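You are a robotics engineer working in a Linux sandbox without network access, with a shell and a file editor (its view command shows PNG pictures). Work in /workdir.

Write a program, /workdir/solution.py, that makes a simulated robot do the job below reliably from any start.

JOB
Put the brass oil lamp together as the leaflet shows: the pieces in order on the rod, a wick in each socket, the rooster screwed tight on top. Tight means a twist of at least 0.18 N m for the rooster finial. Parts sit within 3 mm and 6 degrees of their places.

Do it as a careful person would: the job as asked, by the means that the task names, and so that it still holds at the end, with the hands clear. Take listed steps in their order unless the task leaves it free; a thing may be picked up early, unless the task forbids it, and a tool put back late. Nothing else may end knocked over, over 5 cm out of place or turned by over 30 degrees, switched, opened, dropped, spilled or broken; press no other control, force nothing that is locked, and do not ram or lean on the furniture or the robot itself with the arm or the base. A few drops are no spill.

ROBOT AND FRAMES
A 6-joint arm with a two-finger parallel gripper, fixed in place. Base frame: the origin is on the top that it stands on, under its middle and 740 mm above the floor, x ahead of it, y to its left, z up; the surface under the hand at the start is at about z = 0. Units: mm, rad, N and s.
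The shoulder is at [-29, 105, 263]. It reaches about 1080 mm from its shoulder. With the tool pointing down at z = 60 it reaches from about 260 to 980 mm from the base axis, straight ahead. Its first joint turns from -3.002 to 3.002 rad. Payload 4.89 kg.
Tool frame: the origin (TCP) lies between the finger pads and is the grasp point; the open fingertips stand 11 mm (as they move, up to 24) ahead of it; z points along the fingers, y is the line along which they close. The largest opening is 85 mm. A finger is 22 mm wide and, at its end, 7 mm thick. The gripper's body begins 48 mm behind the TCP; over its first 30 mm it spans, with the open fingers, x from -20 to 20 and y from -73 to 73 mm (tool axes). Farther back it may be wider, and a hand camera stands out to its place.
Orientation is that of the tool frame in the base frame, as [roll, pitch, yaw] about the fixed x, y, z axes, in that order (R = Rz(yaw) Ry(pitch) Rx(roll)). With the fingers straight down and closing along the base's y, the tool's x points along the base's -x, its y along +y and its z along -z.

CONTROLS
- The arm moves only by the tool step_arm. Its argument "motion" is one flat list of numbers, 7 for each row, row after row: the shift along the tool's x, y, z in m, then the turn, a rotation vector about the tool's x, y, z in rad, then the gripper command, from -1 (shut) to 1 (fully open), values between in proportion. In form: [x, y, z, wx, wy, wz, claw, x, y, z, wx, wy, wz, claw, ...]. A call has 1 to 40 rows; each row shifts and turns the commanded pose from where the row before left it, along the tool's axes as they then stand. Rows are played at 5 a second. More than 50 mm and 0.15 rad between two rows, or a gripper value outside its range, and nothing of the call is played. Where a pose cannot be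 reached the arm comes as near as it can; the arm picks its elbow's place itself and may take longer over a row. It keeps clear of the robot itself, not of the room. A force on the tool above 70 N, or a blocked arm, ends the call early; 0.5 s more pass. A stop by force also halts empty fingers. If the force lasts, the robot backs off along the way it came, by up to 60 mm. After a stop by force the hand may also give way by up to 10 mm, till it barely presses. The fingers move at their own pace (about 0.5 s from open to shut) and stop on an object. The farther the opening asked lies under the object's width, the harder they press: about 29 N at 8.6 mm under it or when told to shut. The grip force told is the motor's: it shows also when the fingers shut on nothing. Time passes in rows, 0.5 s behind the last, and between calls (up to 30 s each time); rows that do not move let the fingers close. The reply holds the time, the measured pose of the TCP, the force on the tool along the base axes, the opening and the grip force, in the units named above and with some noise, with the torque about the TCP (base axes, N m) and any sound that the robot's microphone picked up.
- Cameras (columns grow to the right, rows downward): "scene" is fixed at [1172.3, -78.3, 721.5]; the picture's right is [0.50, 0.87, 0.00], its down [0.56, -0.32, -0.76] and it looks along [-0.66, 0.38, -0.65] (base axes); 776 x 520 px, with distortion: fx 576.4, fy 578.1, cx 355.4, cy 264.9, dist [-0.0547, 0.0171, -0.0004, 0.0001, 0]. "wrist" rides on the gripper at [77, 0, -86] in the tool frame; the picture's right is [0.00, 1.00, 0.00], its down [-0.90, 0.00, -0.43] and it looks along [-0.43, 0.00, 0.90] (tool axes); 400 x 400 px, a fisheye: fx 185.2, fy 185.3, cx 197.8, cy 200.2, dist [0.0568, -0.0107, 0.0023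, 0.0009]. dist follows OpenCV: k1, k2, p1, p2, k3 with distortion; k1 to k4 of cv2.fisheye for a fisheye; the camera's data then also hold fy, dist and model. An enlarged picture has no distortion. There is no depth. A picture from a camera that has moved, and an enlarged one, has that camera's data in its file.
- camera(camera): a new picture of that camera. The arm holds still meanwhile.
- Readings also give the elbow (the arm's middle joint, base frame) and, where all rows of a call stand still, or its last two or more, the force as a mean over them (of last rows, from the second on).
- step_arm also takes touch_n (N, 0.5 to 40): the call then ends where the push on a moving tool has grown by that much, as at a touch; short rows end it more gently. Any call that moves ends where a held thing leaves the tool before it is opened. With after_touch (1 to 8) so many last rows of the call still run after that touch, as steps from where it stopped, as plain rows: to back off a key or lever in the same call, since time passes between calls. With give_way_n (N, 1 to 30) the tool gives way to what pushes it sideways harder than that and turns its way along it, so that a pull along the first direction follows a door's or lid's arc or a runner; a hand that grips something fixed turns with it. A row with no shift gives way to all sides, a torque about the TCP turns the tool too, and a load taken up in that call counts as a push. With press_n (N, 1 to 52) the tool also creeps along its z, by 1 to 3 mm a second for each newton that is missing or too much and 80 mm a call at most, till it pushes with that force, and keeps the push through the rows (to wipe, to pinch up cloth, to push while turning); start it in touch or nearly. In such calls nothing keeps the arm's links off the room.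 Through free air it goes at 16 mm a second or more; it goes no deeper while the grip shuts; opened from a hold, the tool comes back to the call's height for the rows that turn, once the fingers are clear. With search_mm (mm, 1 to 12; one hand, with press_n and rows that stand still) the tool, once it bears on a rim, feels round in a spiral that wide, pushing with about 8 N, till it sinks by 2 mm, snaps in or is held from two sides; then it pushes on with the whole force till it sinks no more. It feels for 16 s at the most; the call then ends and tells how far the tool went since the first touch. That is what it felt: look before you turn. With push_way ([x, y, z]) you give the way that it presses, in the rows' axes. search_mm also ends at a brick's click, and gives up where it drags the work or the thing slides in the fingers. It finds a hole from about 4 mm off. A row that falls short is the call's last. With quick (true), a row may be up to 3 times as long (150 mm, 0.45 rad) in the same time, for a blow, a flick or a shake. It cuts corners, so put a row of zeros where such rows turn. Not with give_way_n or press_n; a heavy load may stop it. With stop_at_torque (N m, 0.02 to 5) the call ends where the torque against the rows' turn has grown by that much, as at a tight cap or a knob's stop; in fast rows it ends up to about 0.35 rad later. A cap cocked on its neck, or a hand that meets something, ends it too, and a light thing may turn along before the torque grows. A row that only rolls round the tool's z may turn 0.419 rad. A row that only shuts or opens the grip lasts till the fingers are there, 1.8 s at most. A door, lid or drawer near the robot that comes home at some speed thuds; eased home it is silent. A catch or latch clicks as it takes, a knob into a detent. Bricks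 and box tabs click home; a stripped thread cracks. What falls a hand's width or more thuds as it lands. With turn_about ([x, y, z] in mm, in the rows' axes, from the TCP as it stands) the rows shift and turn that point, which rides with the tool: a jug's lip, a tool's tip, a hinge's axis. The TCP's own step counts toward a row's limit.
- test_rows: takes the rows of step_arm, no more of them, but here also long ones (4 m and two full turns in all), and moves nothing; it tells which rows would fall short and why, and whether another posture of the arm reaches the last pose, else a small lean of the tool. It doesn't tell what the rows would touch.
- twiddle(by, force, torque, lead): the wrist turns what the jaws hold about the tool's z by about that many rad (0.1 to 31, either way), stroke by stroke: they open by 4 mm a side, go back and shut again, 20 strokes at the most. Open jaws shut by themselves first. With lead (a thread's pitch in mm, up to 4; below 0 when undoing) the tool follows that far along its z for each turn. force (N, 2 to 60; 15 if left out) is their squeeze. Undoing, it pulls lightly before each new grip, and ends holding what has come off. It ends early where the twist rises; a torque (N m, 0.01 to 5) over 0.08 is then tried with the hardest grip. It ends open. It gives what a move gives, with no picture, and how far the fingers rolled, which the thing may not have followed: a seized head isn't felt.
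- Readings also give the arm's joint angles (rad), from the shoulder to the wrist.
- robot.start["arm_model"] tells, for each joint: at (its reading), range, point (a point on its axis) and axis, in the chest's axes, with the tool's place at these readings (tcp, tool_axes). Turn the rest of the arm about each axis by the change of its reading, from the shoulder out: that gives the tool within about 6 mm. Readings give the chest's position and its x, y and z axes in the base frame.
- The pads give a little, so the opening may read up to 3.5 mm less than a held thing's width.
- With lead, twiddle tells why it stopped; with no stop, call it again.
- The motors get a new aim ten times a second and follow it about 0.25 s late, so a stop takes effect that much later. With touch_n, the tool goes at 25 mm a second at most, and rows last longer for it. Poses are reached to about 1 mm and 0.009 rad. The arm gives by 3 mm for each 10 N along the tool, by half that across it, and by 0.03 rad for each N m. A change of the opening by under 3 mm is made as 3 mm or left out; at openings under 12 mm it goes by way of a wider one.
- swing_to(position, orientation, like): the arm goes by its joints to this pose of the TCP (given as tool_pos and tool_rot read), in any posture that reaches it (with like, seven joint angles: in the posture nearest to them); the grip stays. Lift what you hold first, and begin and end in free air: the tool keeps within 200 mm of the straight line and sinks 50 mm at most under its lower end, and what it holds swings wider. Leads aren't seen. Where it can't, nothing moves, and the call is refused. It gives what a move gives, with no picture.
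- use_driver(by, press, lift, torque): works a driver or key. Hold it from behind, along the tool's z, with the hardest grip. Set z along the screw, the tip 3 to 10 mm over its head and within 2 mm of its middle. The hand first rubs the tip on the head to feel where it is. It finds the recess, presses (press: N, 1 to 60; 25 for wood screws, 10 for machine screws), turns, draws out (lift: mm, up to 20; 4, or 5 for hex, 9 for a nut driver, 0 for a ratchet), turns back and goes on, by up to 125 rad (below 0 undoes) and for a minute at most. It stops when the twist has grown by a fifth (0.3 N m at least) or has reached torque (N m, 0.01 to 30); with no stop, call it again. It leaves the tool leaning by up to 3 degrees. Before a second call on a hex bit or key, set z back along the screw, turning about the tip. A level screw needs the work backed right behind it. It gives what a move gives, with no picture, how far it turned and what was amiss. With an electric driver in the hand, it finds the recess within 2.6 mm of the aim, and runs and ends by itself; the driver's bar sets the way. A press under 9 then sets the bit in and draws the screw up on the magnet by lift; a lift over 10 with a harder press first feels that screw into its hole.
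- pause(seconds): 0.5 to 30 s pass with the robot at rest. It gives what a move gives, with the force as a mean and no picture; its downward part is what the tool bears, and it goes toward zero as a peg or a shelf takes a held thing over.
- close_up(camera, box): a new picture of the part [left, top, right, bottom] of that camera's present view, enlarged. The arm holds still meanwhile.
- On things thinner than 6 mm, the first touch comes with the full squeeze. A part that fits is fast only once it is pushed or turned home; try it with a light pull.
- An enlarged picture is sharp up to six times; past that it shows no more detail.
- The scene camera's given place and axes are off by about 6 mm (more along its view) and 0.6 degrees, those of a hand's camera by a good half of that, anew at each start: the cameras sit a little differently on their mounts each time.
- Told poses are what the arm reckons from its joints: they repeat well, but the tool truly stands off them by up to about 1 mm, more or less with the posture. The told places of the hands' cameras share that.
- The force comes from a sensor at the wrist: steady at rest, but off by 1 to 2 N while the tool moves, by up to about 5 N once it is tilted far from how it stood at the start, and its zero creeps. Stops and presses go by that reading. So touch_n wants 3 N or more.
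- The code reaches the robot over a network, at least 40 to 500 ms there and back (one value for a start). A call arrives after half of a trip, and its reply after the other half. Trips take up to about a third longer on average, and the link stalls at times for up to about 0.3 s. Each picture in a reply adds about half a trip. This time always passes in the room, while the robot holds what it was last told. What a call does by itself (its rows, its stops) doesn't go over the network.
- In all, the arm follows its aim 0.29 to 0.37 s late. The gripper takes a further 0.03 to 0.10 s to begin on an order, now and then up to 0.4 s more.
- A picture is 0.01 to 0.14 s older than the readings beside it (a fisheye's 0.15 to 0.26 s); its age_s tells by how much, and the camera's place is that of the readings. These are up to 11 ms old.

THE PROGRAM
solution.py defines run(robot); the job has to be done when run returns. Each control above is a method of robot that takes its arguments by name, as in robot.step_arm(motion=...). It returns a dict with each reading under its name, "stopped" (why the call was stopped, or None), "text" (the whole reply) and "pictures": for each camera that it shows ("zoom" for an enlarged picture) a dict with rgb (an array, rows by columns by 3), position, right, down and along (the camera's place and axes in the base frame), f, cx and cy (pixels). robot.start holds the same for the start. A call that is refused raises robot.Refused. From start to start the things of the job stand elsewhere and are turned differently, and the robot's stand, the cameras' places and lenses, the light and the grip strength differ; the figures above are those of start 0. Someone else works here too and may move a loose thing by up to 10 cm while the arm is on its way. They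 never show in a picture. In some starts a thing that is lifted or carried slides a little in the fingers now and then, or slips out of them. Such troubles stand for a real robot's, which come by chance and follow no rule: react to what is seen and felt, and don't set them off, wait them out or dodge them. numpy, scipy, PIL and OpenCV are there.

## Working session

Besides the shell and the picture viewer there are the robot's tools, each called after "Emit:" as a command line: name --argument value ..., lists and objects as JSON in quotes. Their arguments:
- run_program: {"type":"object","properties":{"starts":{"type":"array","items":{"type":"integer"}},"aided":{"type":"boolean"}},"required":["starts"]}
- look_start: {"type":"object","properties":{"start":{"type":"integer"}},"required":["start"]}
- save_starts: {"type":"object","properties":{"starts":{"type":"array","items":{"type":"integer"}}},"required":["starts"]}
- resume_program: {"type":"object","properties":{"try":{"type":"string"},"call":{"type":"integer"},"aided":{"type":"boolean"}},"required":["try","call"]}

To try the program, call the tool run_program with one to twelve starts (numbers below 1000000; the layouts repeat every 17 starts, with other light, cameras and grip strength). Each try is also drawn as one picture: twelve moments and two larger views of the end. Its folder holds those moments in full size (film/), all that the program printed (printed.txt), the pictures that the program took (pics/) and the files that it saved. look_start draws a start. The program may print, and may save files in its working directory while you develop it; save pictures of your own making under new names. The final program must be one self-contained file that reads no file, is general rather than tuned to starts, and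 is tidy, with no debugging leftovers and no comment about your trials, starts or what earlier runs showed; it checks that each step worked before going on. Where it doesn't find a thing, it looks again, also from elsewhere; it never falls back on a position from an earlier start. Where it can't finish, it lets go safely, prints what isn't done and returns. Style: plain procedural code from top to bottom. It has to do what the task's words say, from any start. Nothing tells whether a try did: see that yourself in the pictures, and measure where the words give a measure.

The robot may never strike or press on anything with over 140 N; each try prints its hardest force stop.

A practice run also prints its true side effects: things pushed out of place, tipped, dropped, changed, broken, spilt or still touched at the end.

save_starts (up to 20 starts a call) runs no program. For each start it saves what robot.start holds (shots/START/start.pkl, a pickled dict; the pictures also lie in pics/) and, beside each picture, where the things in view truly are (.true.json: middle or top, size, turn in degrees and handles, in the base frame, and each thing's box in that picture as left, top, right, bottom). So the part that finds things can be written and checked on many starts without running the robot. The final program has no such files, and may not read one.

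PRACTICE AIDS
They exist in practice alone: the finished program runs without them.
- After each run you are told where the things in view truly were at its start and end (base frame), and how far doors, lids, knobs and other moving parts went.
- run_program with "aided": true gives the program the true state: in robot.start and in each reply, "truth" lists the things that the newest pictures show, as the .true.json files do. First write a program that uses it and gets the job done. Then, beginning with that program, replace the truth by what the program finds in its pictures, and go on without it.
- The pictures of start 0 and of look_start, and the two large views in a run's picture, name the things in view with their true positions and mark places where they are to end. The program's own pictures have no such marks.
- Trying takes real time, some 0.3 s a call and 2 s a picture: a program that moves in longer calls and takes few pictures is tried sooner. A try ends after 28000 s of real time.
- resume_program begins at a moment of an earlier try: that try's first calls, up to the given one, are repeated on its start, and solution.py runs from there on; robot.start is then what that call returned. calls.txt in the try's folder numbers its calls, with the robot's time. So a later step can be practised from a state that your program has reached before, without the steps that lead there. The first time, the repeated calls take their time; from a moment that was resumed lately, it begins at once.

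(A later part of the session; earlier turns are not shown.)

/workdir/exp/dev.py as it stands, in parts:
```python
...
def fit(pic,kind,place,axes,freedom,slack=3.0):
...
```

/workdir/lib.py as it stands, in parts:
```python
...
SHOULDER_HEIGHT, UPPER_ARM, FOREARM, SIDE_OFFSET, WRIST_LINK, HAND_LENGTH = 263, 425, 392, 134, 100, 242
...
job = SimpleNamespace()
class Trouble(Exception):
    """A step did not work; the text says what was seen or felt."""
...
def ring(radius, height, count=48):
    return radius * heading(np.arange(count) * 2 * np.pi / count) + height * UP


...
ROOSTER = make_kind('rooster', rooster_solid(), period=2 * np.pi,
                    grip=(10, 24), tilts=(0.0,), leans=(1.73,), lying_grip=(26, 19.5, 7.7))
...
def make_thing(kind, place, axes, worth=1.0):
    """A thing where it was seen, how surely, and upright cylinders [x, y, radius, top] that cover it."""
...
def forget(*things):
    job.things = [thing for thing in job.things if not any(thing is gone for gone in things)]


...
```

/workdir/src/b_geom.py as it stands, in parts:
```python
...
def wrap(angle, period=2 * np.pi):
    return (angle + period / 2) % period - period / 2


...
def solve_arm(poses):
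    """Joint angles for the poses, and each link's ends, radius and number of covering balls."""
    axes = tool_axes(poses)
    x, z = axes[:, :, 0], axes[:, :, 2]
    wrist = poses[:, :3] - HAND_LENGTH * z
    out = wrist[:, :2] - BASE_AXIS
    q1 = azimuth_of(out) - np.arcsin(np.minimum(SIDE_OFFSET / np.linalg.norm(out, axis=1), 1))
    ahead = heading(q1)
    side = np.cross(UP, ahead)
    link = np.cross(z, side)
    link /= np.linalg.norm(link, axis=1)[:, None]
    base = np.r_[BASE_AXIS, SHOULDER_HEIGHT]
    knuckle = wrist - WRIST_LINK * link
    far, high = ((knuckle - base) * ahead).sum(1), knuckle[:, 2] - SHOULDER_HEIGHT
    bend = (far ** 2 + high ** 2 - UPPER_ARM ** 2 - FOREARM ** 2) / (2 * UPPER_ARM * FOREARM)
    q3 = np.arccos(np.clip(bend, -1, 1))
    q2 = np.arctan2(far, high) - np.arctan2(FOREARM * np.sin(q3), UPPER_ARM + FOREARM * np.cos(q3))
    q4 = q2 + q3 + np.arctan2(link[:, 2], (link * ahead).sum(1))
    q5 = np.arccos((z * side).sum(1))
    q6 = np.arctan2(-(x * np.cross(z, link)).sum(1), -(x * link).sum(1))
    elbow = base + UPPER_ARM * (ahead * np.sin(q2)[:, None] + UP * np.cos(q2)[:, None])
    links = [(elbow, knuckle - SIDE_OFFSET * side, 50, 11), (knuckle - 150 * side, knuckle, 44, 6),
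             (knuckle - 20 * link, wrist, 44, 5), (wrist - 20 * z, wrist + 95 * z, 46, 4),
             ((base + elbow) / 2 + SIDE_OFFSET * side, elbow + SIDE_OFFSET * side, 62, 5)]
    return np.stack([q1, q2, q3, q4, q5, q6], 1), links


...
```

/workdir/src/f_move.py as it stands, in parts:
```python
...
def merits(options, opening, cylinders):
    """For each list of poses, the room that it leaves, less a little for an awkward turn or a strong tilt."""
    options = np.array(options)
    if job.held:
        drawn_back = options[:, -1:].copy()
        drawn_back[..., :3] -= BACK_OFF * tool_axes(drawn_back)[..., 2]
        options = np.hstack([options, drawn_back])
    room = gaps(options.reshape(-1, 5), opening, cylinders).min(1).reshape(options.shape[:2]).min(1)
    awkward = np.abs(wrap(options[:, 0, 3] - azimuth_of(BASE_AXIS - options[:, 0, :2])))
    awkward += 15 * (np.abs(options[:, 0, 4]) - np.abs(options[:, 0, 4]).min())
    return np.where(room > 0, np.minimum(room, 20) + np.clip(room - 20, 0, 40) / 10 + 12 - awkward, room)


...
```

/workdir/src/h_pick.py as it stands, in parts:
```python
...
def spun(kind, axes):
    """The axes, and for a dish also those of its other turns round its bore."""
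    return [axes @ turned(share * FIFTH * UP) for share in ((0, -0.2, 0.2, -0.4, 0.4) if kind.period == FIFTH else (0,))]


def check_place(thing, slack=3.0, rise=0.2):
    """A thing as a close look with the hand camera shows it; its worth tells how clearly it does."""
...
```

```bash
cd /workdir && cat src/h_pick.py
```

```text
# ---------------------------------------------------------------- finding and taking

def known(kind):
    return [thing for thing in job.things if thing.kind is kind]


def lamp():
    return find(job.lamp_kind)


def look_from_above(spot):
    """Look down on a spot of the table with the hand camera, if the arm can get there."""
    tilt = here()[4] if job.held else 0.3
    sight = np.array([77.0, 0.0, -86.0])
    options = [[pose_with(sight, spot + 60 * heading(azimuth) + 360 * UP, azimuth, tilt)] for azimuth in AZIMUTHS]
    if merits(options, job.width, obstacles()).max() > 10:
        travel(choose(options, job.width, obstacles(), 'look')[0])
        take_stock(close_up('wrist', spot[None], 200))


def find(kind):
    """The surest and nearest thing of a kind.  If none is known, look for it with the one camera and then the other."""
    if not known(kind):
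        survey()
    if not known(kind) and len(job.may_lie) < len(KINDS):
        job.may_lie = {other.name for other in KINDS}
        survey()
    if not known(kind):
        steps = np.arange(-1100, 1101, 220.0)
        spots = [np.array([x, y, 0.0]) for x in steps for y in steps if 250 < np.hypot(x, y) < 1150]
        for spot in sorted(spots, key=lambda spot: np.linalg.norm(spot - scene_aim()))[:16]:
            if not known(kind) and wall_gap(spot) > 0:
                look_from_above(spot)
    if not known(kind):
        raise Trouble(f'no {kind.name} is to be seen')
    return max(known(kind), key=lambda thing: thing.worth - np.linalg.norm(thing.place[:2] - job.place[:2]) / 2000)


def inspect(kind, plan):
    """Go over a thing and look until it is where it was thought to be.

    plan gives, for a thing, the poses from over it down to it and the fingers' opening.
    """
    for _ in range(6):
        thing = find(kind)
        poses, opening = plan(thing)
        travel(poses[0], opening)
        take_stock(close_up('wrist', thing.middle[None], 110))
        forget(thing)
        seen = [new for new in known(kind) if np.linalg.norm(new.middle - thing.middle) < 12]
        if seen:
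            return seen[0]
    raise Trouble(f'the hand camera does not find the {kind.name}')


def spun(kind, axes):
    """The axes, and for a dish also those of its other turns round its bore."""
    return [axes @ turned(share * FIFTH * UP) for share in ((0, -0.2, 0.2, -0.4, 0.4) if kind.period == FIFTH else (0,))]


def check_place(thing, slack=3.0, rise=0.2):
    """A thing as a close look with the hand camera shows it; its worth tells how clearly it does."""
    pic = close_up('wrist', np.vstack(thing.parts), 6 + slack)
    freedom = freedom_of(np.diag([2, 2, rise]), [] if is_round(thing.kind, thing.axes) else [0.1 * UP])
    place, axes, share = max((fit(pic, thing.kind, thing.place, axes, freedom, slack)
                              for axes in spun(thing.kind, thing.axes)), key=lambda found: found[2])
    return make_thing(thing.kind, place, axes, share)


def check_held():
    """Look how the thing sits between the fingers now.  It counts as shifted only if that fits clearly better."""
    held = job.held
    pic = close_up('wrist', np.vstack(placed(held.parts, job.place, job.axes)), 8)
    x, y, z = job.axes.T
    place, axes = job.place + job.axes @ held.place, job.axes @ held.axes
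    sight = (place - pic['position']) / np.linalg.norm(place - pic['position'])
    best = fit(pic, held.kind, place, axes, freedom_of([y, np.cross(sight, y)]), 1.2)
    freedom = freedom_of([3 * x, 0.5 * y, 3 * z], [0.02 * x, 0.1 * y, 0.02 * z, 0.1 * axes[:, 2]])
    starts = [(place, axes, 2)] + [(place, other, 6) for other in spun(held.kind, axes)]
    if best[2] < 0.5:
        pads = job.place + (fingertip_reach(job.width) - 8) * z
        swings = [turned(angle * y) for angle in (-0.4, -0.2, 0.2, 0.4)]
        starts += [(pads + swing @ (place - pads), swing @ axes, 4) for swing in swings]
        starts += [(place - drop * UP, axes, 4) for drop in (4, 8, 12)]
    fits = [best] + [fit(pic, held.kind, *start, freedom, slack) for *start, slack in starts]
    doubts = [0.1 + 0.01 * np.linalg.norm((new - place)[:2]) + 0.5 * np.linalg.norm((new_axes - axes)[:, 2])
              for new, new_axes, _ in fits[1:]]
    place, axes, share = fits[np.argmax([found[2] - doubt for found, doubt in zip(fits, [0, *doubts])])]
    if share < 0.3:
        held.worth = 0.0
        raise Trouble(f'the {held.kind.name} does not sit in the fingers as it should')
    job.held = make_thing(held.kind, job.axes.T @ (place - job.place), job.axes.T @ axes)


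def stands(thing):
    return thing.axes[2, 2] > 0.9


def grip_width(thing):
    return (thing.kind.grip if stands(thing) else thing.kind.lying_grip)[0]


def with_rises(pose):
    return [shifted(pose, rise * UP) for rise in RISES]


def grip_poses(thing, azimuth, tilt):
    """Poses down to the grip of a standing thing.  A tilted hand takes it with the pads' low corners."""
    width, height = thing.kind.grip
    point = pad_corner(width, 0.8 * np.sign(tilt))
    return with_rises(pose_with(point, thing.place + height * UP, azimuth, tilt))


def grip_azimuths(thing):
    """The sides from which the fingers can close on a thing."""
    if is_round(thing.kind, thing.axes) or stands(thing) and thing.kind is not ROOSTER:
        return AZIMUTHS
    return azimuth_of(thing.axes[:, 0 if stands(thing) else 2]) + np.array([0, np.pi])


def grip_options(thing, tilts):
    """Lists of poses down to a grip from which the thing can be held upright."""
    if stands(thing):
        return [grip_poses(thing, azimuth, tilt) for tilt in tilts for azimuth in grip_azimuths(thing)]
    width, along, under = thing.kind.lying_grip
    corner = thing.place + along * thing.axes[:, 2] - under * thing.axes[:, 1] * np.sign(thing.axes[2, 1])
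    corner[2] = max(corner[2], 2.0)
    toward_top = AZIMUTHS if is_round(thing.kind, thing.axes) else grip_azimuths(thing)[:1]
    return [with_rises(pose_with(pad_corner(width), corner, azimuth, LEAN)) for azimuth in toward_top]


def fetch_options(thing):
    """Lists of poses down to any grip that will do to bring the thing to a better place."""
    if stands(thing):
        return grip_options(thing, FETCH_TILTS)
    width, along, under = thing.kind.lying_grip
    middle, options = thing.place + (along - under) * thing.axes[:, 2], []
    for tilt in FETCH_TILTS:
        height = max(middle[2], 2 + 9 * np.cos(tilt) + 10.5 * abs(np.sin(tilt)))
        options += [with_rises(pose_with(pad_corner(width, 0) - 9 * UP, np.r_[middle[:2], height], azimuth, tilt))
                    for azimuth in grip_azimuths(thing)]
    return options


def plan_grip(thing, tilts):
    """The best poses from over a thing down to its grip, and the fingers' opening."""
    opening, cylinders, options = grip_width(thing) + 16, obstacles(thing), grip_options(thing, tilts)
    merit = merits(options, opening, cylinders).max()
    if merit < 16 and merits(fetch_options(thing), opening, cylinders).max() > merit + 6:
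        options = fetch_options(thing)
    return choose(options, opening, cylinders, f'take the {thing.kind.name}'), opening


def grasp(thing, poses, opening):
    """From over a thing, go down to the last of the poses, take hold of it and lift it a little."""
    name, width = thing.kind.name, grip_width(thing)
    travel(poses[0], opening)
    slide(poses[-3], touch_n=TOUCH)
    bias = None if job.reply['stopped'] else settle(poses[-1], pad_corner(width), RISES[-2] * UP, touch_n=TOUCH)
    seen = None if bias is None else check_place(thing)
    forget(thing)
    if seen is None or seen.worth < 0.35:
        raise Trouble(f'the {name} is not between the open fingers')
    goal = shifted(poses[-1], (seen.place - thing.place) * [1, 1, 0])
    if np.linalg.norm(goal - poses[-1]) > 0.7:
        slide(goal + bias, touch_n=TOUCH)
    place, axes = job.axes.T @ (seen.place - job.place), job.axes.T @ seen.axes
    grip(SHUT)
    if abs(job.width - width + 1) > 4:
        width = job.width
        grip(opening)
        raise Trouble(f'the fingers closed to {width:.0f} mm on the {name}')
    axes = turned(np.cross(axes[:, 2], axes[:, 2] * [1, 0, 1])) @ axes
    job.held, job.held_width = make_thing(thing.kind, place * [1, 0, 1], axes), job.width
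    job.taken_tilt = poses[-1, 4]
    slide(shifted(goal, 22 * UP), step=8)
    check_held()


def upright_pose(place, azimuth):
    """The pose in which the held thing stands upright on a place."""
    axis = job.held.axes[:, 2]
    return pose_with(job.held.place, place, azimuth, np.arctan2(-axis[0], -axis[2]))


def let_go():
    """Open the fingers a little and draw them back along their length."""
    job.held = None
    grip(job.held_width + 12)
    slide(shifted(here(), -BACK_OFF * job.axes[:, 2]), step=12)


def resting_pose(spot, azimuth, tilt):
    """The pose in which the held thing, or else the fingers, just reach the table at a spot."""
    pose = pose_with(job.held.middle, spot, azimuth, tilt)
    points = np.vstack([*job.held.parts, pad_corner(job.width, 1), pad_corner(job.width, -1)])
    return shifted(pose, -(pose[2] + (points @ tool_axes(pose)[2]).min()) * UP)


def free_spots():
    """Spots on the table that the scene camera has seen empty, the nearest first."""
    steps = np.arange(-800, 801, 40.0)
    spots = np.stack(np.meshgrid(steps, steps, [0.0]), -1).reshape(-1, 3)
    pixels = project(job.scene, spots[:, None] + ring(45, 0, 8))
    free = (sample(job.scene['bare'].astype(np.uint8), pixels) > 0).all(1) & in_picture(job.scene, pixels, 10).all(1)
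    far = np.linalg.norm(spots[:, :2] - BASE_AXIS, axis=1)
    free &= (far > 380) & (far < 760) & (wall_gap(spots) > 150)
    for x, y, radius, top in obstacles():
        free &= np.hypot(spots[:, 0] - x, spots[:, 1] - y) > radius + 70 + min(top, 150) / 2
    return sorted(spots[free], key=lambda spot: np.linalg.norm(spot[:2] - job.place[:2]))


def held_at(pose):
    """The held thing as it would be with the hand in a pose."""
    axes = tool_axes(pose)
    return make_thing(job.held.kind, pose[:3] + axes @ job.held.place, axes @ job.held.axes)


def plan_put_down(tilt):
    """A free spot and the poses down to it, such that the hand has room to take the thing again."""
    opening, cylinders = job.width + 16, obstacles()
    for spot in free_spots()[:90:3]:
        options = [with_rises(resting_pose(spot, azimuth, tilt)) for azimuth in AZIMUTHS[::2]]
        merit = merits(options, opening, cylinders)
        for k in np.argsort(-merit)[:(merit > 22).sum()]:
            thing = held_at(options[k][-1])
            held, job.held = job.held, None
            again, job.held = merits(grip_options(thing, thing.kind.tilts[:1]), opening, cylinders).max(), held
            if again > 22:
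                return spot, options[k]
    raise Trouble(f'there is no free spot for the {job.held.kind.name}')


def put_down():
    """Set the held thing on the table: upright, or as nearly so as the hand can turn it, or else as it lay."""
    tilt = upright_pose(np.zeros(3), 0.0)[4]
    if abs(wrap(tilt - job.taken_tilt)) > 0.9:
        tilt = max(tilt, LEAN - MOST_TURN) if job.taken_tilt == LEAN else job.taken_tilt
    spot, poses = plan_put_down(tilt)
    travel(poses[1])
    slide(poses[2])
    if stands(held_at(poses[2])) and job.held.worth:
        check_held()
        tilt = np.clip(upright_pose(spot, 0.0)[4], -1.15, 0.85)
    goal = resting_pose(spot, poses[0][3], tilt)
    slide(shifted(goal, 12 * UP), step=10, touch_n=TOUCH)
    slide(shifted(goal, -12 * UP), step=1.5, touch_n=4)
    job.things.append(held_at(here()))
    let_go()


def pick_up(kind, tilts):
    """Take a thing of the kind as it stands upright; one that lies or is hard to get at is first moved."""
    for _ in range(6):
        if job.held:
            put_down()
        thing = inspect(kind, lambda seen: plan_grip(seen, tilts))
        grasp(thing, *plan_grip(thing, tilts))
        if stands(thing) and job.taken_tilt in tilts:
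            return
    raise Trouble(f'the {kind.name} does not stay upright')
```

```bash
cd /workdir && cat src/i_build.py
```

```text
# ---------------------------------------------------------------- building the lamp

def set_lamp(place, axes):
    """Note where the lamp stands."""
    job.things = [thing for thing in job.things if thing.kind.name != 'lamp']
    job.things.append(make_thing(job.lamp_kind, place * [1, 1, 0], axes))
    job.lamp_yaw = azimuth_of(axes[:, 0])


def seated(piece):
    """The piece as it stands in its place on the rod."""
    return make_thing(piece, lamp().place * [1, 1, 0] + piece.seat * UP, lamp().axes)


def plan_look(foot):
    options = [[np.r_[foot.place + 30 * heading(azimuth) + 290 * UP, azimuth, 0.2]] for azimuth in AZIMUTHS]
    return choose(options, FULL_OPENING, obstacles(), 'look at the foot'), FULL_OPENING


def locate_lamp():
    """Look at the foot with the hand camera, and correct the scene camera by what that shows."""
    before, surveyed = lamp(), list(job.things)
    seen = inspect(FOOT, plan_look)
    shift = (seen.place - before.place) * [1, 1, 0]
    if np.linalg.norm(shift) < 35:
        job.scene_shift = job.scene_shift + shift
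        job.rack = [(x + shift[0], y + shift[1], radius, top) for x, y, radius, top in job.rack]
        job.things = [make_thing(thing.kind, thing.place + shift, thing.axes) if any(thing is old for old in surveyed)
                      else thing for thing in job.things]


def room_round_lamp(place):
    """The room for the hand at the piece that is hardest to get at, with the lamp growing on a place."""
    rooms = []
    for count, piece in enumerate([*PIECES, ROOSTER]):
        cylinders = STAND + make_thing(lamp_with(PIECES[:count]), place, np.eye(3)).cylinders
        for thing in known(piece):
            room = merits(grip_options(thing, piece.tilts), grip_width(thing) + 16, cylinders).max()
            if room < 16:
                room = merits(fetch_options(thing), grip_width(thing) + 16, cylinders).max()
            rooms.append(room)
    return min(rooms, default=100)


def make_room():
    """If the lamp would bar the arm's way to a piece, slide its foot a little aside by the rod."""
    foot = lamp()
    room = room_round_lamp(foot.place)
    if room > 0 or job.foot_moved:
        return
    places = [place for place in foot.place + ring(FOOT_SHIFT, 0, 8) if wall_gap(place) > 80
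              and all(np.hypot(place[0] - x, place[1] - y) > radius + 72 for x, y, radius, _ in obstacles(foot))]
    rooms = [room_round_lamp(place) for place in places]
    if max(rooms, default=room) < room + 10:
        return
    shift, rod = places[np.argmax(rooms)] - foot.place, foot.cylinders[:1]
    poses = choose(grip_options(foot, [0.66]), 36, obstacles(foot) + rod, 'take the rod')
    travel(poses[0], 36)
    if not slide(poses[-1], touch_n=TOUCH):
        raise Trouble('the rod is not between the open fingers')
    grip(SHUT)
    job.held_width, job.foot_moved = job.width, True
    slide(shifted(poses[-1], shift), step=4)
    set_lamp(foot.place + shift, foot.axes)
    let_go()
    inspect(FOOT, plan_look)


def sight_rod(guess, low, high):
    """An upright plane through the hand camera and the dark rod, as its level normal and offset, or None."""
    pic = close_up('wrist', guess + np.outer([low, high], UP), 18)
    toward = (guess - pic['position']) * [1, 1, 0]
    across = np.cross(UP, toward) / np.linalg.norm(toward)
    offsets = np.arange(-240, 241) / 10
    pixels = project(pic, guess + offsets[:, None] * across + np.linspace(low, high, 40)[:, None, None] * UP)
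    strip = sample(pic['smooth'], pixels).sum(2)
    slope = np.median((strip[:, 4:] - strip[:, :-4]) / (strip[:, 4:] + strip[:, :-4] + 10), 0)
    slope = np.pad(slope * in_picture(pic, pixels[:, 2:-2]).all(0), 2)
    falls, rises = (cv2.dilate(sign * slope[None], np.ones((1, 9)))[0] for sign in (-1, 1))
    score = np.minimum(falls[:-80], rises[80:]) * (strip[:, 40:-40].mean(0) < 200)
    middle = score.argmax() + 40
    if score.max() < 0.03:
        return None
    edges = []
    for sign in (-1, 1):
        near = np.clip(middle + 40 * sign + np.arange(-9, 10), 0, len(offsets) - 1)
        weight = np.maximum(sign * slope[near] - (sign * slope[near]).max() / 2, 0)
        edges.append(offsets[near] @ weight / weight.sum())
    normal = np.cross(UP, toward + np.mean(edges) * across)
    normal /= np.linalg.norm(normal)
    return normal[:2], normal @ pic['position']


def locate_rod(pose):
    """Find the rod from two sides while the held piece hovers over it in the pose."""
    guess = lamp().place * [1, 1, 0]
    high = min(ROD_TOP - 17, ROD_TOP + HOVER - 0.65 * np.abs(job.held.kind.points[:, :2]).max())
    low = max(high - 25, job.held.kind.seat + 3)
    planes = []
    for side in (-1, 1):
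        slide(shifted(pose, 32 * side * tool_axes(pose)[:, 1]), step=16)
        planes.append(sight_rod(guess, low, high))
    if None not in planes:
        place = np.r_[np.linalg.solve(*map(np.array, zip(*planes))), 0.0]
        if np.linalg.norm(place - guess) < 25:
            set_lamp(place, lamp().axes)
            return True
    forget(*known(job.lamp_kind))
    return False


def azimuth_at_rod(piece):
    """The side from which the hand has most room to take the held piece down the rod."""
    azimuths = AZIMUTHS
    if piece is SMALL_DISH:
        spout = tool_axes(upright_pose(np.zeros(3), 0.0)) @ job.held.axes[:, 0]
        azimuths = azimuth_of(lamp().axes[:, 0]) - azimuth_of(spout) + FIFTH * np.arange(5)
    rod = lamp().place * [1, 1, 0]
    heights = np.linspace(ROD_TOP + 45, piece.seat, 6)
    options = [[upright_pose(rod + height * UP, azimuth) for height in heights] for azimuth in azimuths]
    others = [cylinder for cylinder in obstacles() if np.linalg.norm(cylinder[:2] - rod[:2]) > 3]
    return choose(options, job.width + 12, others, f'put the {piece.name} on the rod')[0, 3]


def on_rod(height, azimuth):
    """The pose in which the held thing has its base at a height on the rod's axis."""
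    return upright_pose(lamp().place * [1, 1, 0] + height * UP, azimuth)


def thread_on(piece):
    """Bring the held piece over the rod and a little way down it.  Gives the arm's bias there."""
    for attempt in range(6):
        azimuth = azimuth_at_rod(piece)
        travel(on_rod(ROD_TOP + HOVER + 30, azimuth))
        check_held()
        if not locate_rod(on_rod(ROD_TOP + HOVER, azimuth)):
            slide(shifted(here(), 30 * UP))
            continue
        check_held()
        offset = (0, 0, 1.8, -1.8, 3.5, -3.5)[attempt] * heading(azimuth)
        bias = settle(shifted(on_rod(ROD_TOP + 3, azimuth), offset), job.held.place, 16 * UP, touch_n=TOUCH)
        if bias is not None:
            free, bias = job.force, shifted(bias, offset)
            for push in (TOUCH, 2 * TOUCH):
                if slide(on_rod(ROD_TOP - 11, azimuth) + bias, step=2.5, touch_n=push):
                    return azimuth, shifted(bias, 0.2 * (job.force - free) * [1, 1, 0])
                if held_at(here()).place[2] > ROD_TOP - 3:
                    break
                bias = shifted(bias, 0.3 * (job.force - free) * [1, 1, 0])
        slide(shifted(here(), 20 * UP), step=8)
    raise Trouble(f'the {piece.name} does not go over the rod')


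def lower(piece, azimuth, bias):
    """Take the held piece down the rod till it rests on the others, and let it go."""
    if held_at(here()).place[2] > piece.seat + 8:
        slide(on_rod(piece.seat + 6, azimuth) + bias, step=5, touch_n=15)
    slide(on_rod(piece.seat - 2, azimuth) + bias, step=1.5, touch_n=TOUCH)
    let_go()


def seen_on_rod(piece, slack=3.0):
    """The piece as the hand camera shows it in its place on the rod, or None."""
    seen = check_place(seated(piece), slack, rise=2)
    hides_rod = share_of('brass', seen.place + np.outer(np.arange(0, 5, 0.5), UP)) > 0.5
    return seen if seen.worth > 0.35 and abs(seen.place[2] - piece.seat) < 2.5 and hides_rod else None


def face(options):
    """With open fingers, stop short of the best of several grips, from where the hand camera sees the place."""
    options = [[shifted(poses[-1], -80 * tool_axes(poses[-1])[:, 2])] for poses in options]
    travel(choose(options, FULL_OPENING, obstacles(), 'look at the lamp')[0], FULL_OPENING)


def look_on_rod(piece):
    """Go and see whether the piece is in its place on the rod."""
    face(grip_options(seated(piece), piece.tilts[:1]))
    return seen_on_rod(piece, 6.0)


def set_on_stack(piece, azimuth, bias):
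    """Lower the held piece onto the others.  Gives it as it is then seen there."""
    lower(piece, azimuth, bias)
    seen = seen_on_rod(piece) or look_on_rod(piece)
    if seen is None:
        raise Trouble(f'the {piece.name} is not seen in its place on the rod')
    return seen


def spout_error(small_dish):
    return wrap(azimuth_of(small_dish.axes[:, 0]) - job.lamp_yaw, FIFTH)


def line_up_spouts(seen):
    """Turn the small dish on the rod till its spouts lie over those of the large one."""
    for _ in range(4):
        if not locate_dish():
            raise Trouble('the large dish is not seen on the rod')
        if abs(spout_error(seen)) < 0.045:
            return
        azimuth = here()[3]
        grasp(seen, grip_poses(seen, azimuth, SMALL_DISH.tilts[0]), grip_width(seen) + 16)
        lifted = held_at(here())
        azimuth -= spout_error(lifted)
        slide(upright_pose(lifted.place, azimuth))
        seen = set_on_stack(SMALL_DISH, azimuth, np.zeros(5))
    raise Trouble('the spouts of the dishes do not line up')


def mount(piece):
    """Take a piece from the table and set it down on the others on the rod."""
    seen = look_on_rod(piece) if job.lost_at_lamp else None
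    if seen is None:
        pick_up(piece, piece.tilts)
        seen = set_on_stack(piece, *thread_on(piece))
    if piece is SMALL_DISH:
        line_up_spouts(seen)
    axes = seen.axes if piece is LARGE_DISH else lamp().axes
    job.lamp_kind = lamp_with(PIECES[:PIECES.index(piece) + 1])
    set_lamp(seen.place, axes)
    job.loose_kinds.remove(piece)


def socket_place(index):
    return lamp().place + LARGE_DISH.seat * UP + lamp().axes @ five_times(SOCKET)[index]


def socket_options(index, tilts):
    """Lists of poses that take a wick down into a socket."""
    outward, wick = azimuth_of(lamp().axes[:, 0]) + index * FIFTH, make_thing(WICK, socket_place(index), np.eye(3))
    return [grip_poses(wick, outward + turn, tilt) for tilt in tilts for turn in np.arange(-0.75, 0.8, 0.15)]


def round_sockets(index):
    """The obstacles for a hand that works at one socket."""
    place, top = lamp().place, LARGE_DISH.seat
    others = [socket_place(k) for k in range(5) if k != index]
    return (obstacles(lamp()) + [(*place[:2], ROD_RADIUS + 1, ROD_TOP + 1), (*place[:2], 13, top + 27)]
            + [(x, y, 6, top + 40) for x, y, _ in others])


def locate_dish():
    """Look at the large dish from close by and note where the lamp stands."""
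    seen = check_place(seated(LARGE_DISH), 5)
    if seen.worth < 0.3:
        forget(*known(job.lamp_kind))
        return False
    set_lamp(seen.place, as_numbered(seen.axes))
    return True


def feel_into_socket(goal):
    """Lower the held wick to the pose; where it meets the socket's rim, try a little nearer and farther."""
    bias = settle(shifted(goal, 13 * UP), job.held.place, 14 * UP, touch_n=TOUCH)
    for offset in () if bias is None else (0, 2.2, -2.2, 4.4, -4.4):
        pose = shifted(goal, offset * heading(goal[3])) + bias
        if offset:
            play([shifted(here(), 4 * UP), shifted(pose, 14 * UP)])
        slide(shifted(pose, -3 * UP), step=2, touch_n=TOUCH)
        if here()[2] < goal[2] + 4:
            return True
    return False


def wick_stands(index):
    """Whether the hand camera shows a wick's white tip upright over the socket."""
    socket = socket_place(index)
    seen = check_place(make_thing(WICK, socket, np.eye(3)), rise=1)
    tip = np.vstack([ring(1.2, WICK.height + rise, 6) for rise in (3, 5, 7)])
    return np.linalg.norm(seen.place - socket) < 3 and share_of('pale', seen.place + tip) > 0.3


def look_in_socket(index):
    """Go and see whether a wick stands in the socket."""
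    face(socket_options(index, WICK.tilts[:1]))
    if not locate_dish():
        raise Trouble('the large dish is not seen on the rod')
    return wick_stands(index)


def bring_wick(index):
    """Lower the held wick into a socket and let it go."""
    for _ in range(4):
        tilt = upright_pose(np.zeros(3), 0.0)[4]
        poses = choose(socket_options(index, [tilt]), 28, round_sockets(index), 'reach the socket')
        travel(poses[0])
        check_held()
        slide(poses[1])
        if locate_dish() and feel_into_socket(upright_pose(socket_place(index), poses[0, 3])):
            return let_go()
        slide(shifted(here(), 40 * UP), step=8)
    raise Trouble('the wick does not go into its socket')


def set_wick(index):
    """Take a wick from the table and stand it in a socket."""
    if job.lost_at_lamp and look_in_socket(index):
        return
    tilts = [tilt for tilt in WICK.tilts if merits(socket_options(index, [tilt]), 28, round_sockets(index)).max() > 0]
    pick_up(WICK, tilts or WICK.tilts[:1])
    bring_wick(index)
    if not wick_stands(index) and not look_in_socket(index):
        raise Trouble('the wick is not seen in its socket')
```

```bash
cd /workdir && cat src/j_screw.py src/z_run.py; cat exp/dev.py exp/r6.py; cat build.sh
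```

```text
# ---------------------------------------------------------------- the rooster

def azimuth_for(last_joint):
    """The azimuth in which the upright hand over the rod has its last joint at an angle."""
    return solve_arm(np.r_[lamp().place + ROD_TOP * UP, 0, 0][None])[0][0, 0] + np.pi - last_joint


def screw(pose, centre, angle, step=0.12, **stops):
    """Turn the hand clockwise from a pose round the upright through a centre.  Gives the pose that it ends in."""
    turns = np.linspace(0, -angle, int(abs(angle) / step) + 2)[1:]
    poses = [np.r_[centre + turned(turn * UP) @ (pose[:3] - centre), pose[3] + turn, pose[4]] for turn in turns]
    return poses[-1] if play(poses, **stops) else here()


def locate_cone(pose):
    """Find the top of the stack from two sides while the rooster hovers over it in the pose."""
    places = []
    for side in (-1, 1):
        slide(shifted(pose, 32 * side * tool_axes(pose)[:, 1]), step=16)
        seen = seen_on_rod(CONE, 6.0)
        if seen is None:
            forget(*known(job.lamp_kind))
            return False
        places.append(seen.place)
    set_lamp(np.mean(places, 0), lamp().axes)
    return True


def thread_catches(pose, centre):
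    """Turn the rooster on the rod's end, and back if it jams.  Tells whether it then resists a light pull."""
    turned_to = screw(pose, centre, 4.2, stop_at_torque=0.2)
    if job.reply['stopped']:
        turned_to = screw(turned_to, centre, -((pose[3] + 0.2 - turned_to[3]) % (2 * np.pi)))
    height = job.place[2]
    play(np.linspace(turned_to, shifted(turned_to, 10 * UP), 11), touch_n=6)
    return job.place[2] < height + 2.5


def start_rooster():
    """Take the rooster from the table and start it on the rod's thread."""
    pick_up(ROOSTER, ROOSTER.tilts)
    for offset in (0, 2, -2):
        azimuth = azimuth_for(-2.7)
        travel(on_rod(ROD_TOP + HOVER + 30, azimuth))
        check_held()
        if not locate_cone(on_rod(ROD_TOP + HOVER + 10, azimuth)):
            continue
        goal = shifted(on_rod(ROD_TOP + 9, azimuth), offset * heading(azimuth))
        bias = settle(goal, job.held.place, 13 * UP, touch_n=TOUCH)
        if bias is not None and not slide(shifted(goal, -22 * UP) + bias, step=1, touch_n=4):
            if thread_catches(np.r_[job.place - 2 * UP, (goal + bias)[3:]], lamp().place + bias[:3]):
                return release_rooster()
        slide(shifted(here(), 30 * UP), step=8)
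    raise Trouble('the rooster does not catch on the thread')


def release_rooster():
    """Open the fingers so wide that they can turn round the rooster, and note how it stands."""
    forget(*known(ROOSTER))
    job.things.append(make_thing(ROOSTER, seated(ROOSTER).place, turned(here()[3] * UP)))
    job.held = None
    grip(WIDE)


def fork_rooster():
    """Turn the open hand back round the rooster, take out the arm's error, and close the fingers loosely on it."""
    first = azimuth_for(-2.2)
    azimuth = first - (first - azimuth_of(known(ROOSTER)[0].axes[:, 0])) % np.pi
    pose = pose_with(pad_corner(FORK, 0), seated(ROOSTER).place + 30 * UP, azimuth, 0.0)
    travel(pose, WIDE)
    job.aim_place = job.aim_place + 0.7 * (job.place - job.aim_place)
    play([pose], FORK, rest=3)
    return pose


def run_rooster_down():
    """Turn the rooster by half turns till it meets the cone bead.  The loose fingers do not push the lamp about."""
    for _ in range(20):
        pose = fork_rooster()
        screw(pose, pose[:3], pose[3] - azimuth_for(1.3), 0.09, stop_at_torque=0.1)
        is_down = job.reply['stopped']
        release_rooster()
        if is_down:
            return
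    raise Trouble('the rooster does not come down on the cone bead')


def tighten_rooster():
    """Press on the rooster, which keeps the foot from turning, and turn it by small steps till it is tight."""
    free_force, free_twist = job.force, job.reply['wrist_torque'][2]
    for _ in range(8):
        pose = shifted(fork_rooster(), -4 * UP)
        grip(SHUT)
        if abs(job.width - ROOSTER.grip[0]) > 3:
            grip(WIDE)
            raise Trouble('the rooster is not found between the fingers')
        twists, tight = [0.0] * 6, False
        while not tight and solve_arm(pose[None])[0][0, 5] < 2.6:
            pose = shifted(pose, 0.1 * (job.force - free_force) * [1, 1, 0])
            pose = screw(pose, pose[:3], 0.07 if twists[-1] > 0.12 else 0.2, rest=3)
            twists.append(job.reply['wrist_torque'][2] - free_twist)
            tight = np.mean(twists[-2:]) > TIGHT or min(twists[-6:]) > FIRM
        release_rooster()
        if tight:
            return slide(shifted(here(), 70 * UP))
    raise Trouble('the rooster does not come tight')


# ---------------------------------------------------------------- the job

def begin(robot):
    """Set up what the program knows, from the readings and pictures of the start."""
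    job.robot, job.wrist = robot, robot.start['pictures']['wrist']
    note(robot.start)
    job.aim_place, job.aim_axes, job.opening = job.place, job.axes, FULL_OPENING
    job.told_place = job.wrist_place = job.axes.T @ (job.wrist['position'] - job.place)
    job.told_axes = job.wrist_axes = job.axes.T @ camera_axes(job.wrist)
    job.things, job.rack, job.held, job.scene_shift = [], [], None, np.zeros(3)
    job.wall = np.zeros((2 * MAP_SPAN // MAP_CELL,) * 2, np.uint8)
    job.wall_gap = np.full(job.wall.shape, 500.0)
    job.wall_normal, job.wall_front, job.leaflet_front = np.zeros(3), -MAP_SPAN, MAP_SPAN
    job.lamp_kind, job.lamp_yaw, job.loose_kinds = FOOT, 0.0, list(KINDS)
    job.may_lie = {ROOSTER.name}
    job.lost_at_lamp = job.calibrated = job.foot_moved = False


def look_round():
    """Find the things, and correct both cameras."""
    slide(np.r_[job.place[:2], 400, here()[3:]])
    map_room()
    survey()
    job.calibrated = job.calibrated or calibrate_wrist()
    if not job.calibrated:
        travel(plan_look(lamp())[0][0])
        job.calibrated = calibrate_wrist()
    if not job.calibrated:
        raise Trouble('the hand camera does not show the finger pads')
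    locate_lamp()


def recover(trouble):
    """Get the hand clear after a step has gone wrong, and look round if something has fallen."""
    job.aim_place, job.aim_axes = job.place, job.axes
    at_lamp = any(np.linalg.norm(thing.place[:2] - job.place[:2]) < 110 for thing in known(job.lamp_kind))
    job.lost_at_lamp = job.held is None and (at_lamp or job.lost_at_lamp)
    if isinstance(trouble, Dropped):
        grip(job.held_width + 12)
    rise = ROD_TOP + 25 - held_at(here()).place[2] if job.held and at_lamp else np.clip(330 - job.place[2], 0, 60)
    slide(shifted(here(), max(rise, 0) * UP), step=10, touch_n=15)
    if job.held:
        put_down()
    if isinstance(trouble, Dropped):
        survey()


def attempt(step, *arguments):
    """Do a step, several times if need be.  Tells whether it worked."""
    trouble, job.lost_at_lamp = None, False
    for _ in range(8):
        try:
            if trouble:
                recover(trouble)
            step(*arguments)
            return True
        except (Trouble, job.robot.Refused) as error:
            print(f'Trouble: {error}.')
            trouble = error
    attempt_to_rest(trouble)
    return False


def attempt_to_rest(trouble):
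    """Put down what the hand holds and take the arm away."""
    for _ in range(3):
        try:
            recover(trouble)
            return park()
        except (Trouble, job.robot.Refused) as error:
            trouble = error


def steps_of_job():
    steps = [('find the parts', look_round), ('make room round the foot', make_room)]
    for piece in PIECES:
        steps.append((f'put the {piece.name} on the rod', mount, piece))
        if piece is LARGE_DISH:
            steps += [(f'stand a wick in socket {index + 1}', set_wick, index) for index in range(5)]
    return steps + [('start the rooster on the thread', start_rooster), ('screw the rooster down', run_rooster_down),
                    ('turn the rooster tight', tighten_rooster), ('take the hand away', park)]


def run(robot):
    begin(robot)
    steps = steps_of_job()
    for number, (_, *step) in enumerate(steps):
        if not attempt(*step):
            print('Not done: ' + '; '.join(text for text, *_ in steps[number:]) + '.')
            return
    print('The lamp is assembled and the rooster is tight.')
import builtins, pickle, time, sys, traceback, os
np.set_printoptions(precision=2,suppress=True,linewidth=200)
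def _who():
    f=sys._getframe(2); n=[]
    while f and len(n)<3:
        if f.f_code.co_name not in ('play','f','<genexpr>','<lambda>','_fit','slide'): n.append(f.f_code.co_name)
        f=f.f_back
    return '<'.join(n[:2])
class Rec:
    def __init__(s,robot): s.r=robot; s.start=robot.start; s.log=[('start',{},robot.start)]; s.Refused=robot.Refused; s.out=open('trace.txt','w')
    def say(s,*a): builtins.print(len(s.log)-1,*a,file=s.out,flush=True)
    def __getattr__(s,name):
        def f(**k):
            out=getattr(s.r,name)(**k); s.log.append((name,k,pickle.loads(pickle.dumps(out))))
            if 'tool_pos' in out:
                s.say(name,_who(),'t',out['time_s'],'n',len(k.get('motion',[]))//7,np.array(out['tool_pos']),'err',(np.array(out['tool_pos'])-job.aim_place).round(1),'F',np.array(out.get('mean force',out['contact_force'])).round(1),'T',np.array(out['wrist_torque']),'w',out['gripper_width'],out['stopped'] or '',out.get('sound',''),[l for l in out['text'].split('\n') if 'sound' in l or 'hear' in l] or '')
            return out
        return f
    def save(s): pickle.dump(s.log,open('log.pkl','wb'))
_fit0=fit
def fit(pic,kind,place,axes,freedom,slack=3.0):
    r=_fit0(pic,kind,place,axes,freedom,slack); w=_who()
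    if 'recognise' not in w:
        job.robot.say('  fit',w,getattr(kind,'name','pads'),r[0],'d',r[0]-place,'turn',(Rotation.from_matrix(r[1]@axes.T).as_rotvec()*57.3).round(1),'share',round(r[2],2))
        im=np.ascontiguousarray(pic['rgb'][...,::-1]).copy()
        for P,N,b in visible_edges(pic,kind,r[0],r[1]):
            for u,v in project(pic,P).round().astype(int): im[v,u]=(255,0,255)
        cv2.imwrite(f'fit_{len(job.robot.log)-1:04d}_{slack:g}.jpg',im[::-1,::-1])
    return r
_rec0=recognise
def recognise(pic,ev,mask):
    r=_rec0(pic,ev,mask); job.robot.say('  rec',pic['camera'],*((r.kind.name,r.middle.round(1),round(r.worth,2)) if r else ('none',on_plane(pic,mask[:,0].mean(0),12).round()))); return r
def checkpoint(name):
    d={k:v for k,v in vars(job).items() if k!='robot'}
    pickle.dump((d,PIECES,WICK,ROOSTER,FOOT),open(f'ck_{len(job.robot.log)-1:04d}.pkl','wb')); job.robot.say('CHECKPOINT',name)
def restore(robot,path):
    d=pickle.load(open(path,'rb'))[0]; K={k.name:k for k in [*PIECES,WICK,ROOSTER,FOOT]}
    kind=lambda k:K.get(k.name,k)
    def thing(t):
        n=make_thing(kind(t.kind),t.place,t.axes); n.worth=t.worth; return n
    vars(job).update(d); job.robot=robot; n=len(KINDS)-len(job.loose_kinds); K['lamp']=job.lamp_kind=lamp_with(PIECES[:n]) if n else FOOT
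    job.things=[thing(t) for t in job.things]; job.held=job.held and thing(job.held)
    job.loose_kinds=[kind(k) for k in job.loose_kinds]
    if 'tool_pos' in robot.start:
        told=job.place; note(robot.start)
        if np.linalg.norm(told-job.place)>1.5: robot.say('RESUMED ELSEWHERE',job.place-told); job.aim_place=job.aim_place+job.place-told
_run,_attempt,_print,_share=run,attempt,print,share_of
def print(*a,**k):
    _print(len(job.robot.log)-1,*a,**k); job.robot.say('PRINT',*a)
def share_of(c,p):
    r=_share(c,p); job.robot.say('  share',_who(),c,round(float(r),2)); return r
def attempt(step,*a):
    checkpoint(step.__name__+' '+' '.join(str(getattr(x,'name',x)) for x in a)); return _attempt(step,*a)
def run(robot):
    robot=Rec(robot)
    try: _run(robot)
    finally: robot.save()
#!/bin/bash
cd /workdir; cat src/*.py "$@" > solution.py; python3 -m py_compile solution.py && wc -l solution.py
cat src/*.py > lib.py
```

```bash
cd /workdir && python3 - <<'EOF'
import re
def sub(path, old, new, n=1):
    s=open(path).read(); assert s.count(old)>=1, (path, old); s=s.replace(old,new) if n==0 else s.replace(old,new,n); open(path,'w').write(s)
sub('src/b_geom.py', """    links = [(elbow, knuckle - SIDE_OFFSET * side, 50, 11), (knuckle - 150 * side, knuckle, 44, 6),
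             (knuckle - 20 * link, wrist, 44, 5), (wrist - 20 * z, wrist + 95 * z, 46, 4),
             ((base + elbow) / 2 + SIDE_OFFSET * side, elbow + SIDE_OFFSET * side, 62, 5)]""",
"""    links = [(elbow + 8 * side, knuckle - (SIDE_OFFSET - 8) * side, 68, 11), (knuckle - 150 * side, knuckle, 44, 6),
             (knuckle - 20 * link, wrist, 44, 5), (wrist - 20 * z, wrist + 95 * z, 46, 4),
             ((base + elbow) / 2 + SIDE_OFFSET * side, elbow + SIDE_OFFSET * side, 80, 5)]""")
sub('src/f_move.py', """    return np.where(room > 0, np.minimum(room, 20) + np.clip(room - 20, 0, 40) / 10 + 12 - awkward, room)
""", """    merit = np.minimum(room, 20) + np.clip(room - 20, 0, 40) / 10 + 12 - awkward
    for pose in job.failed_grips:
        offsets = options[:, -1] - pose
        merit[(np.linalg.norm(offsets[:, :3], axis=1) < 25) & (np.abs(wrap(offsets[:, 3])) < 0.6) & (merit > 0)] /= 3
    return np.where(room > 0, merit, room)
""")
sub('src/z_run.py', "job.things, job.rack, job.held, job.scene_shift = [], [], None, np.zeros(3)", "job.things, job.rack, job.failed_grips, job.held, job.scene_shift = [], [], [], None, np.zeros(3)")
sub('src/z_run.py', "for thing in known(job.lamp_kind))", "for thing in listed(job.lamp_kind))")
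sub('src/h_pick.py', """def known(kind):
    return [thing for thing in job.things if thing.kind is kind]
""", """def listed(kind):
    return [thing for thing in job.things if thing.kind is kind]


def known(kind):
    return [thing for thing in listed(kind) if thing.worth > 0]


def doubt(*things):
    \"\"\"The things have to be looked for again; till then the arm still keeps clear of their places.\"\"\"
    for thing in things:
        thing.worth = 0.0
""")
sub('src/h_pick.py', """        forget(thing)
        seen = [new""", """        doubt(thing)
        seen = [new""")
sub('src/h_pick.py', """    seen = None if bias is None else check_place(thing)
    forget(thing)
    if seen is None or seen.worth < 0.35:
        raise Trouble(f'the {name} is not between the open fingers')
""", """    doubt(thing)
    if bias is None:
        job.failed_grips.append(poses[-1])
        raise Trouble(f'the hand met something on its way down to the {name}')
    seen = check_place(thing)
    if seen.worth < 0.35:
        raise Trouble(f'the {name} is not between the open fingers')
""")
sub('src/h_pick.py', """    job.taken_tilt = poses[-1, 4]
""", """    job.taken_tilt = poses[-1, 4]
    forget(thing)
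""")
sub('src/h_pick.py', """    place, axes, share = max((fit(pic, thing.kind, thing.place, axes, freedom, slack)
                              for axes in spun(thing.kind, thing.axes)), key=lambda found: found[2])
    return make_thing(thing.kind, place, axes, share)
""", """    fits = [fit(pic, thing.kind, thing.place, axes, freedom, slack) for axes in spun(thing.kind, thing.axes)]
    best = max(fits, key=lambda found: found[2])
    if best[2] < 0.6:
        fits += [fit(pic, thing.kind, thing.place + shift, best[1], freedom, slack / 2) for shift in ring(slack, 0, 6)]
    return make_thing(thing.kind, *max(fits, key=lambda found: found[2]))
""")
sub('src/i_build.py', "forget(*known(job.lamp_kind))", "doubt(*known(job.lamp_kind))", 0)
sub('src/j_screw.py', "forget(*known(job.lamp_kind))", "doubt(*known(job.lamp_kind))", 0)
sub('src/j_screw.py', "forget(*known(ROOSTER))", "forget(*listed(ROOSTER))", 0)
sub('exp/dev.py', "if 'sound' in l or 'hear' in l]", "if 'sound' in l or 'hear' in l or 'leant' in l]")
EOF
./build.sh exp/dev.py exp/r6.py; cat rp.py; cat t7.py; ls runs/023 runs/023/*| head -60
```

```text
1740 solution.py
# replay helpers
import pickle,sys,glob
from t3 import *
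from mont import mont
np.set_printoptions(precision=2,suppress=True,linewidth=200)
class Log:
    def __init__(s,run,ck=None):
        s.L=pickle.load(open(f'runs/{run}/log.pkl','rb'))
        cks=sorted(glob.glob(f'runs/{run}/ck_*.pkl')); s.d=pickle.load(open(ck or cks[0],'rb'))[0]; vars(job).update(s.d)
    def pic(s,i):
        k,o=s.L[i][1:]
        for j in range(i,-1,-1):
            if 'tool_pos' in s.L[j][2]: note(s.L[j][2]); break
        pic=dict(o['pictures']['zoom'])
        if k['camera']=='wrist':
            job.axes = Rotation.from_matrix(camera_axes(pic) @ job.told_axes.T).as_matrix()
            job.place = pic['position'] - job.axes @ job.told_place; pic.update(wrist_lens())
        else: pic['position']=pic['position']+job.scene_shift
        return dict(prepared(pic),camera=k['camera'])
def show(pic,kind,place,axes):
    im=np.ascontiguousarray(pic['rgb'][...,::-1]).copy()
    for P,N,b in visible_edges(pic,kind,place,axes):
        for u,v in project(pic,P).round().astype(int): im[v,u]=(255,0,255)
    return im[::-1,::-1] if pic['camera']=='wrist' else im
from t3 import *
import lib as S
np.set_printoptions(precision=0,suppress=True,linewidth=220)
class F2(Fake):
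    log=[0]
    def say(s,*a): pass
    def step_arm(s,motion,**k):
        r=Fake.step_arm(s,motion,**k); r['contact_force']=[0,0,0]; return r
def why(options,opening,cyl):
    o=np.array(options); m=merits(o,opening,cyl); k=m.argmax()
    if m[k]>20: return f'({o[k,0,4]})'
    ps=o[k]; b=ps[-1].copy(); b[:3]-=BACK_OFF*tool_axes(b)[:,2]; ps=ps
    g=gaps(ps,opening,cyl); i,j=np.unravel_index(g.argmin(),g.shape); M,R,J=robot_balls(ps,opening,load_balls()); nb=M.shape[1]
    if g.min()==-500: return f'<reach {np.round(J[i],1)}>'
    part=j//nb; j%=nb; nh=len(hand_balls(opening))
    return f'<{["thing","wall","table"][part]} pose{i} ball{j if j<nh else "A%d"%(j-nh-len(load_balls()))} at {M[i,j]} tilt {ps[0,4]:.2f}>'
for n in map(int,sys.argv[1:]):
    r=F2(n); begin(r); map_room(); park(); out=[]
    d=json.load(open(f'shots/{n}/pics/000_scene.true.json')); d=d if isinstance(d,list) else d.get('things',d)
    N={'oil lamp foot':FOOT,'tall baluster':TALL_BALUSTER,'flat lamp collar':COLLAR,'large oil dish':LARGE_DISH,'ball bead':BALL,'waisted baluster':WAISTED_BALUSTER,'small oil dish':SMALL_DISH,'cone bead':CONE,'lamp wick':WICK}
    for t in d:
        c=np.array(t['centre']); yaw=np.radians(t['yaw'])
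        if t['name'] in N: job.things.append(make_thing(N[t['name']],c*[1,1,0],turned((yaw-np.radians(18))*UP)))
        if 'rooster' in t['name']: rc,ryaw=c,yaw; job.things.append(make_thing(ROOSTER,c-32*heading(yaw-np.pi/2)+5*UP,turned((yaw-np.pi)*UP)@ROOSTER.rests[1]))
        if 'rack' in t['name'] and not job.rack: job.rack=[(*(c+s*heading(yaw))[:2],24,14) for s in np.linspace(-55,55,8)]
    miss=[k.name for k in [FOOT,*KINDS] if len(known(k))<(5 if k is WICK else 1)]
    t0=time.time(); S.inspect=lambda *a:None; p0=lamp().place; rm=room_round_lamp(p0); make_room(); out.append(f'room {rm:.0f} shift {lamp().place-p0} {time.time()-t0:.1f}s')
    def grip_merit(k,tilts):
        if not known(k): return None,'--'
        t=find(k); m=merits(grip_options(t,tilts),grip_width(t)+16,obstacles(t)).max()
        txt=f'{m:.0f}'+''
        if m<15: txt+=f'/{merits(fetch_options(t),grip_width(t)+16,obstacles(t)).max():.0f}'+why(fetch_options(t),grip_width(t)+16,obstacles(t))
        try:
            poses,op=plan_grip(t,tilts); w=find_way(here(),poses[0],op)
            if w is None: txt+='!way'
            else:
                pose=poses[-1]; ax=tool_axes(pose); job.place,job.axes=poses[-2][:3],ax
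                job.held=make_thing(k,ax.T@(t.place-pose[:3]),ax.T@t.axes); job.width=grip_width(t); job.taken_tilt=pose[4]
        except Trouble: txt+='!!'
        forget(t); return t,txt
    def go(pose):
        w=find_way(here(),pose,job.width); job.place,job.axes=pose[:3],tool_axes(pose); return '' if w is not None else '!way2'
    for p in PIECES:
        t,txt=grip_merit(p,p.tilts)
        if job.held and job.taken_tilt not in p.tilts:
            try: txt+=go(plan_put_down(job.taken_tilt)[1][1])
            except Trouble: txt+='!put'
        elif job.held:
            try: txt+=go(on_rod(ROD_TOP+HOVER+30,azimuth_at_rod(p)))
            except Trouble: txt+='!rod'
        job.held=None; out.append(p.name.split()[0]+' '+txt)
        L=lamp(); job.lamp_kind=lamp_with(PIECES[:PIECES.index(p)+1]); set_lamp(L.place,L.axes)
        if p is LARGE_DISH:
            for i in range(5):
                ms=[merits(socket_options(i,[tilt]),28,round_sockets(i)).max() for tilt in WICK.tilts]
                t,txt=grip_merit(WICK,[tl for tl,m in zip(WICK.tilts,ms) if m>0] or [0.35])
                try:
                    if job.held: txt+=go(choose(socket_options(i,[here()[4]]),28,round_sockets(i),'x')[0])
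                except Trouble: txt+='!sock'
                job.held=None; out.append(f'w {txt}>{max(ms):.0f}')
    t,txt=grip_merit(ROOSTER,[0.0])
    if job.held:
        try: plan_put_down(LEAN-MOST_TURN if job.taken_tilt==LEAN else job.taken_tilt)
        except Trouble: txt+='!put'
    job.held=None; out.append('rooster '+txt)
    if t: job.things.append(make_thing(ROOSTER,rc+32*heading(ryaw-np.pi/2)+5*UP,turned((ryaw)*UP)@ROOSTER.rests[1])); out.append(grip_merit(ROOSTER,[0.0])[1]); job.held=None
    spin=np.array([np.r_[lamp().place+283*UP,azimuth_for(q),0] for q in np.linspace(-2.9,2.8,30)])
    out.append(f'spin {gaps(spin,72,obstacles(lamp())).min():.0f}')
    print(n,miss,'|'.join(out),flush=True)ls: cannot access 'runs/023': No such file or directory
ls: cannot access 'runs/023/*': No such file or directory
```

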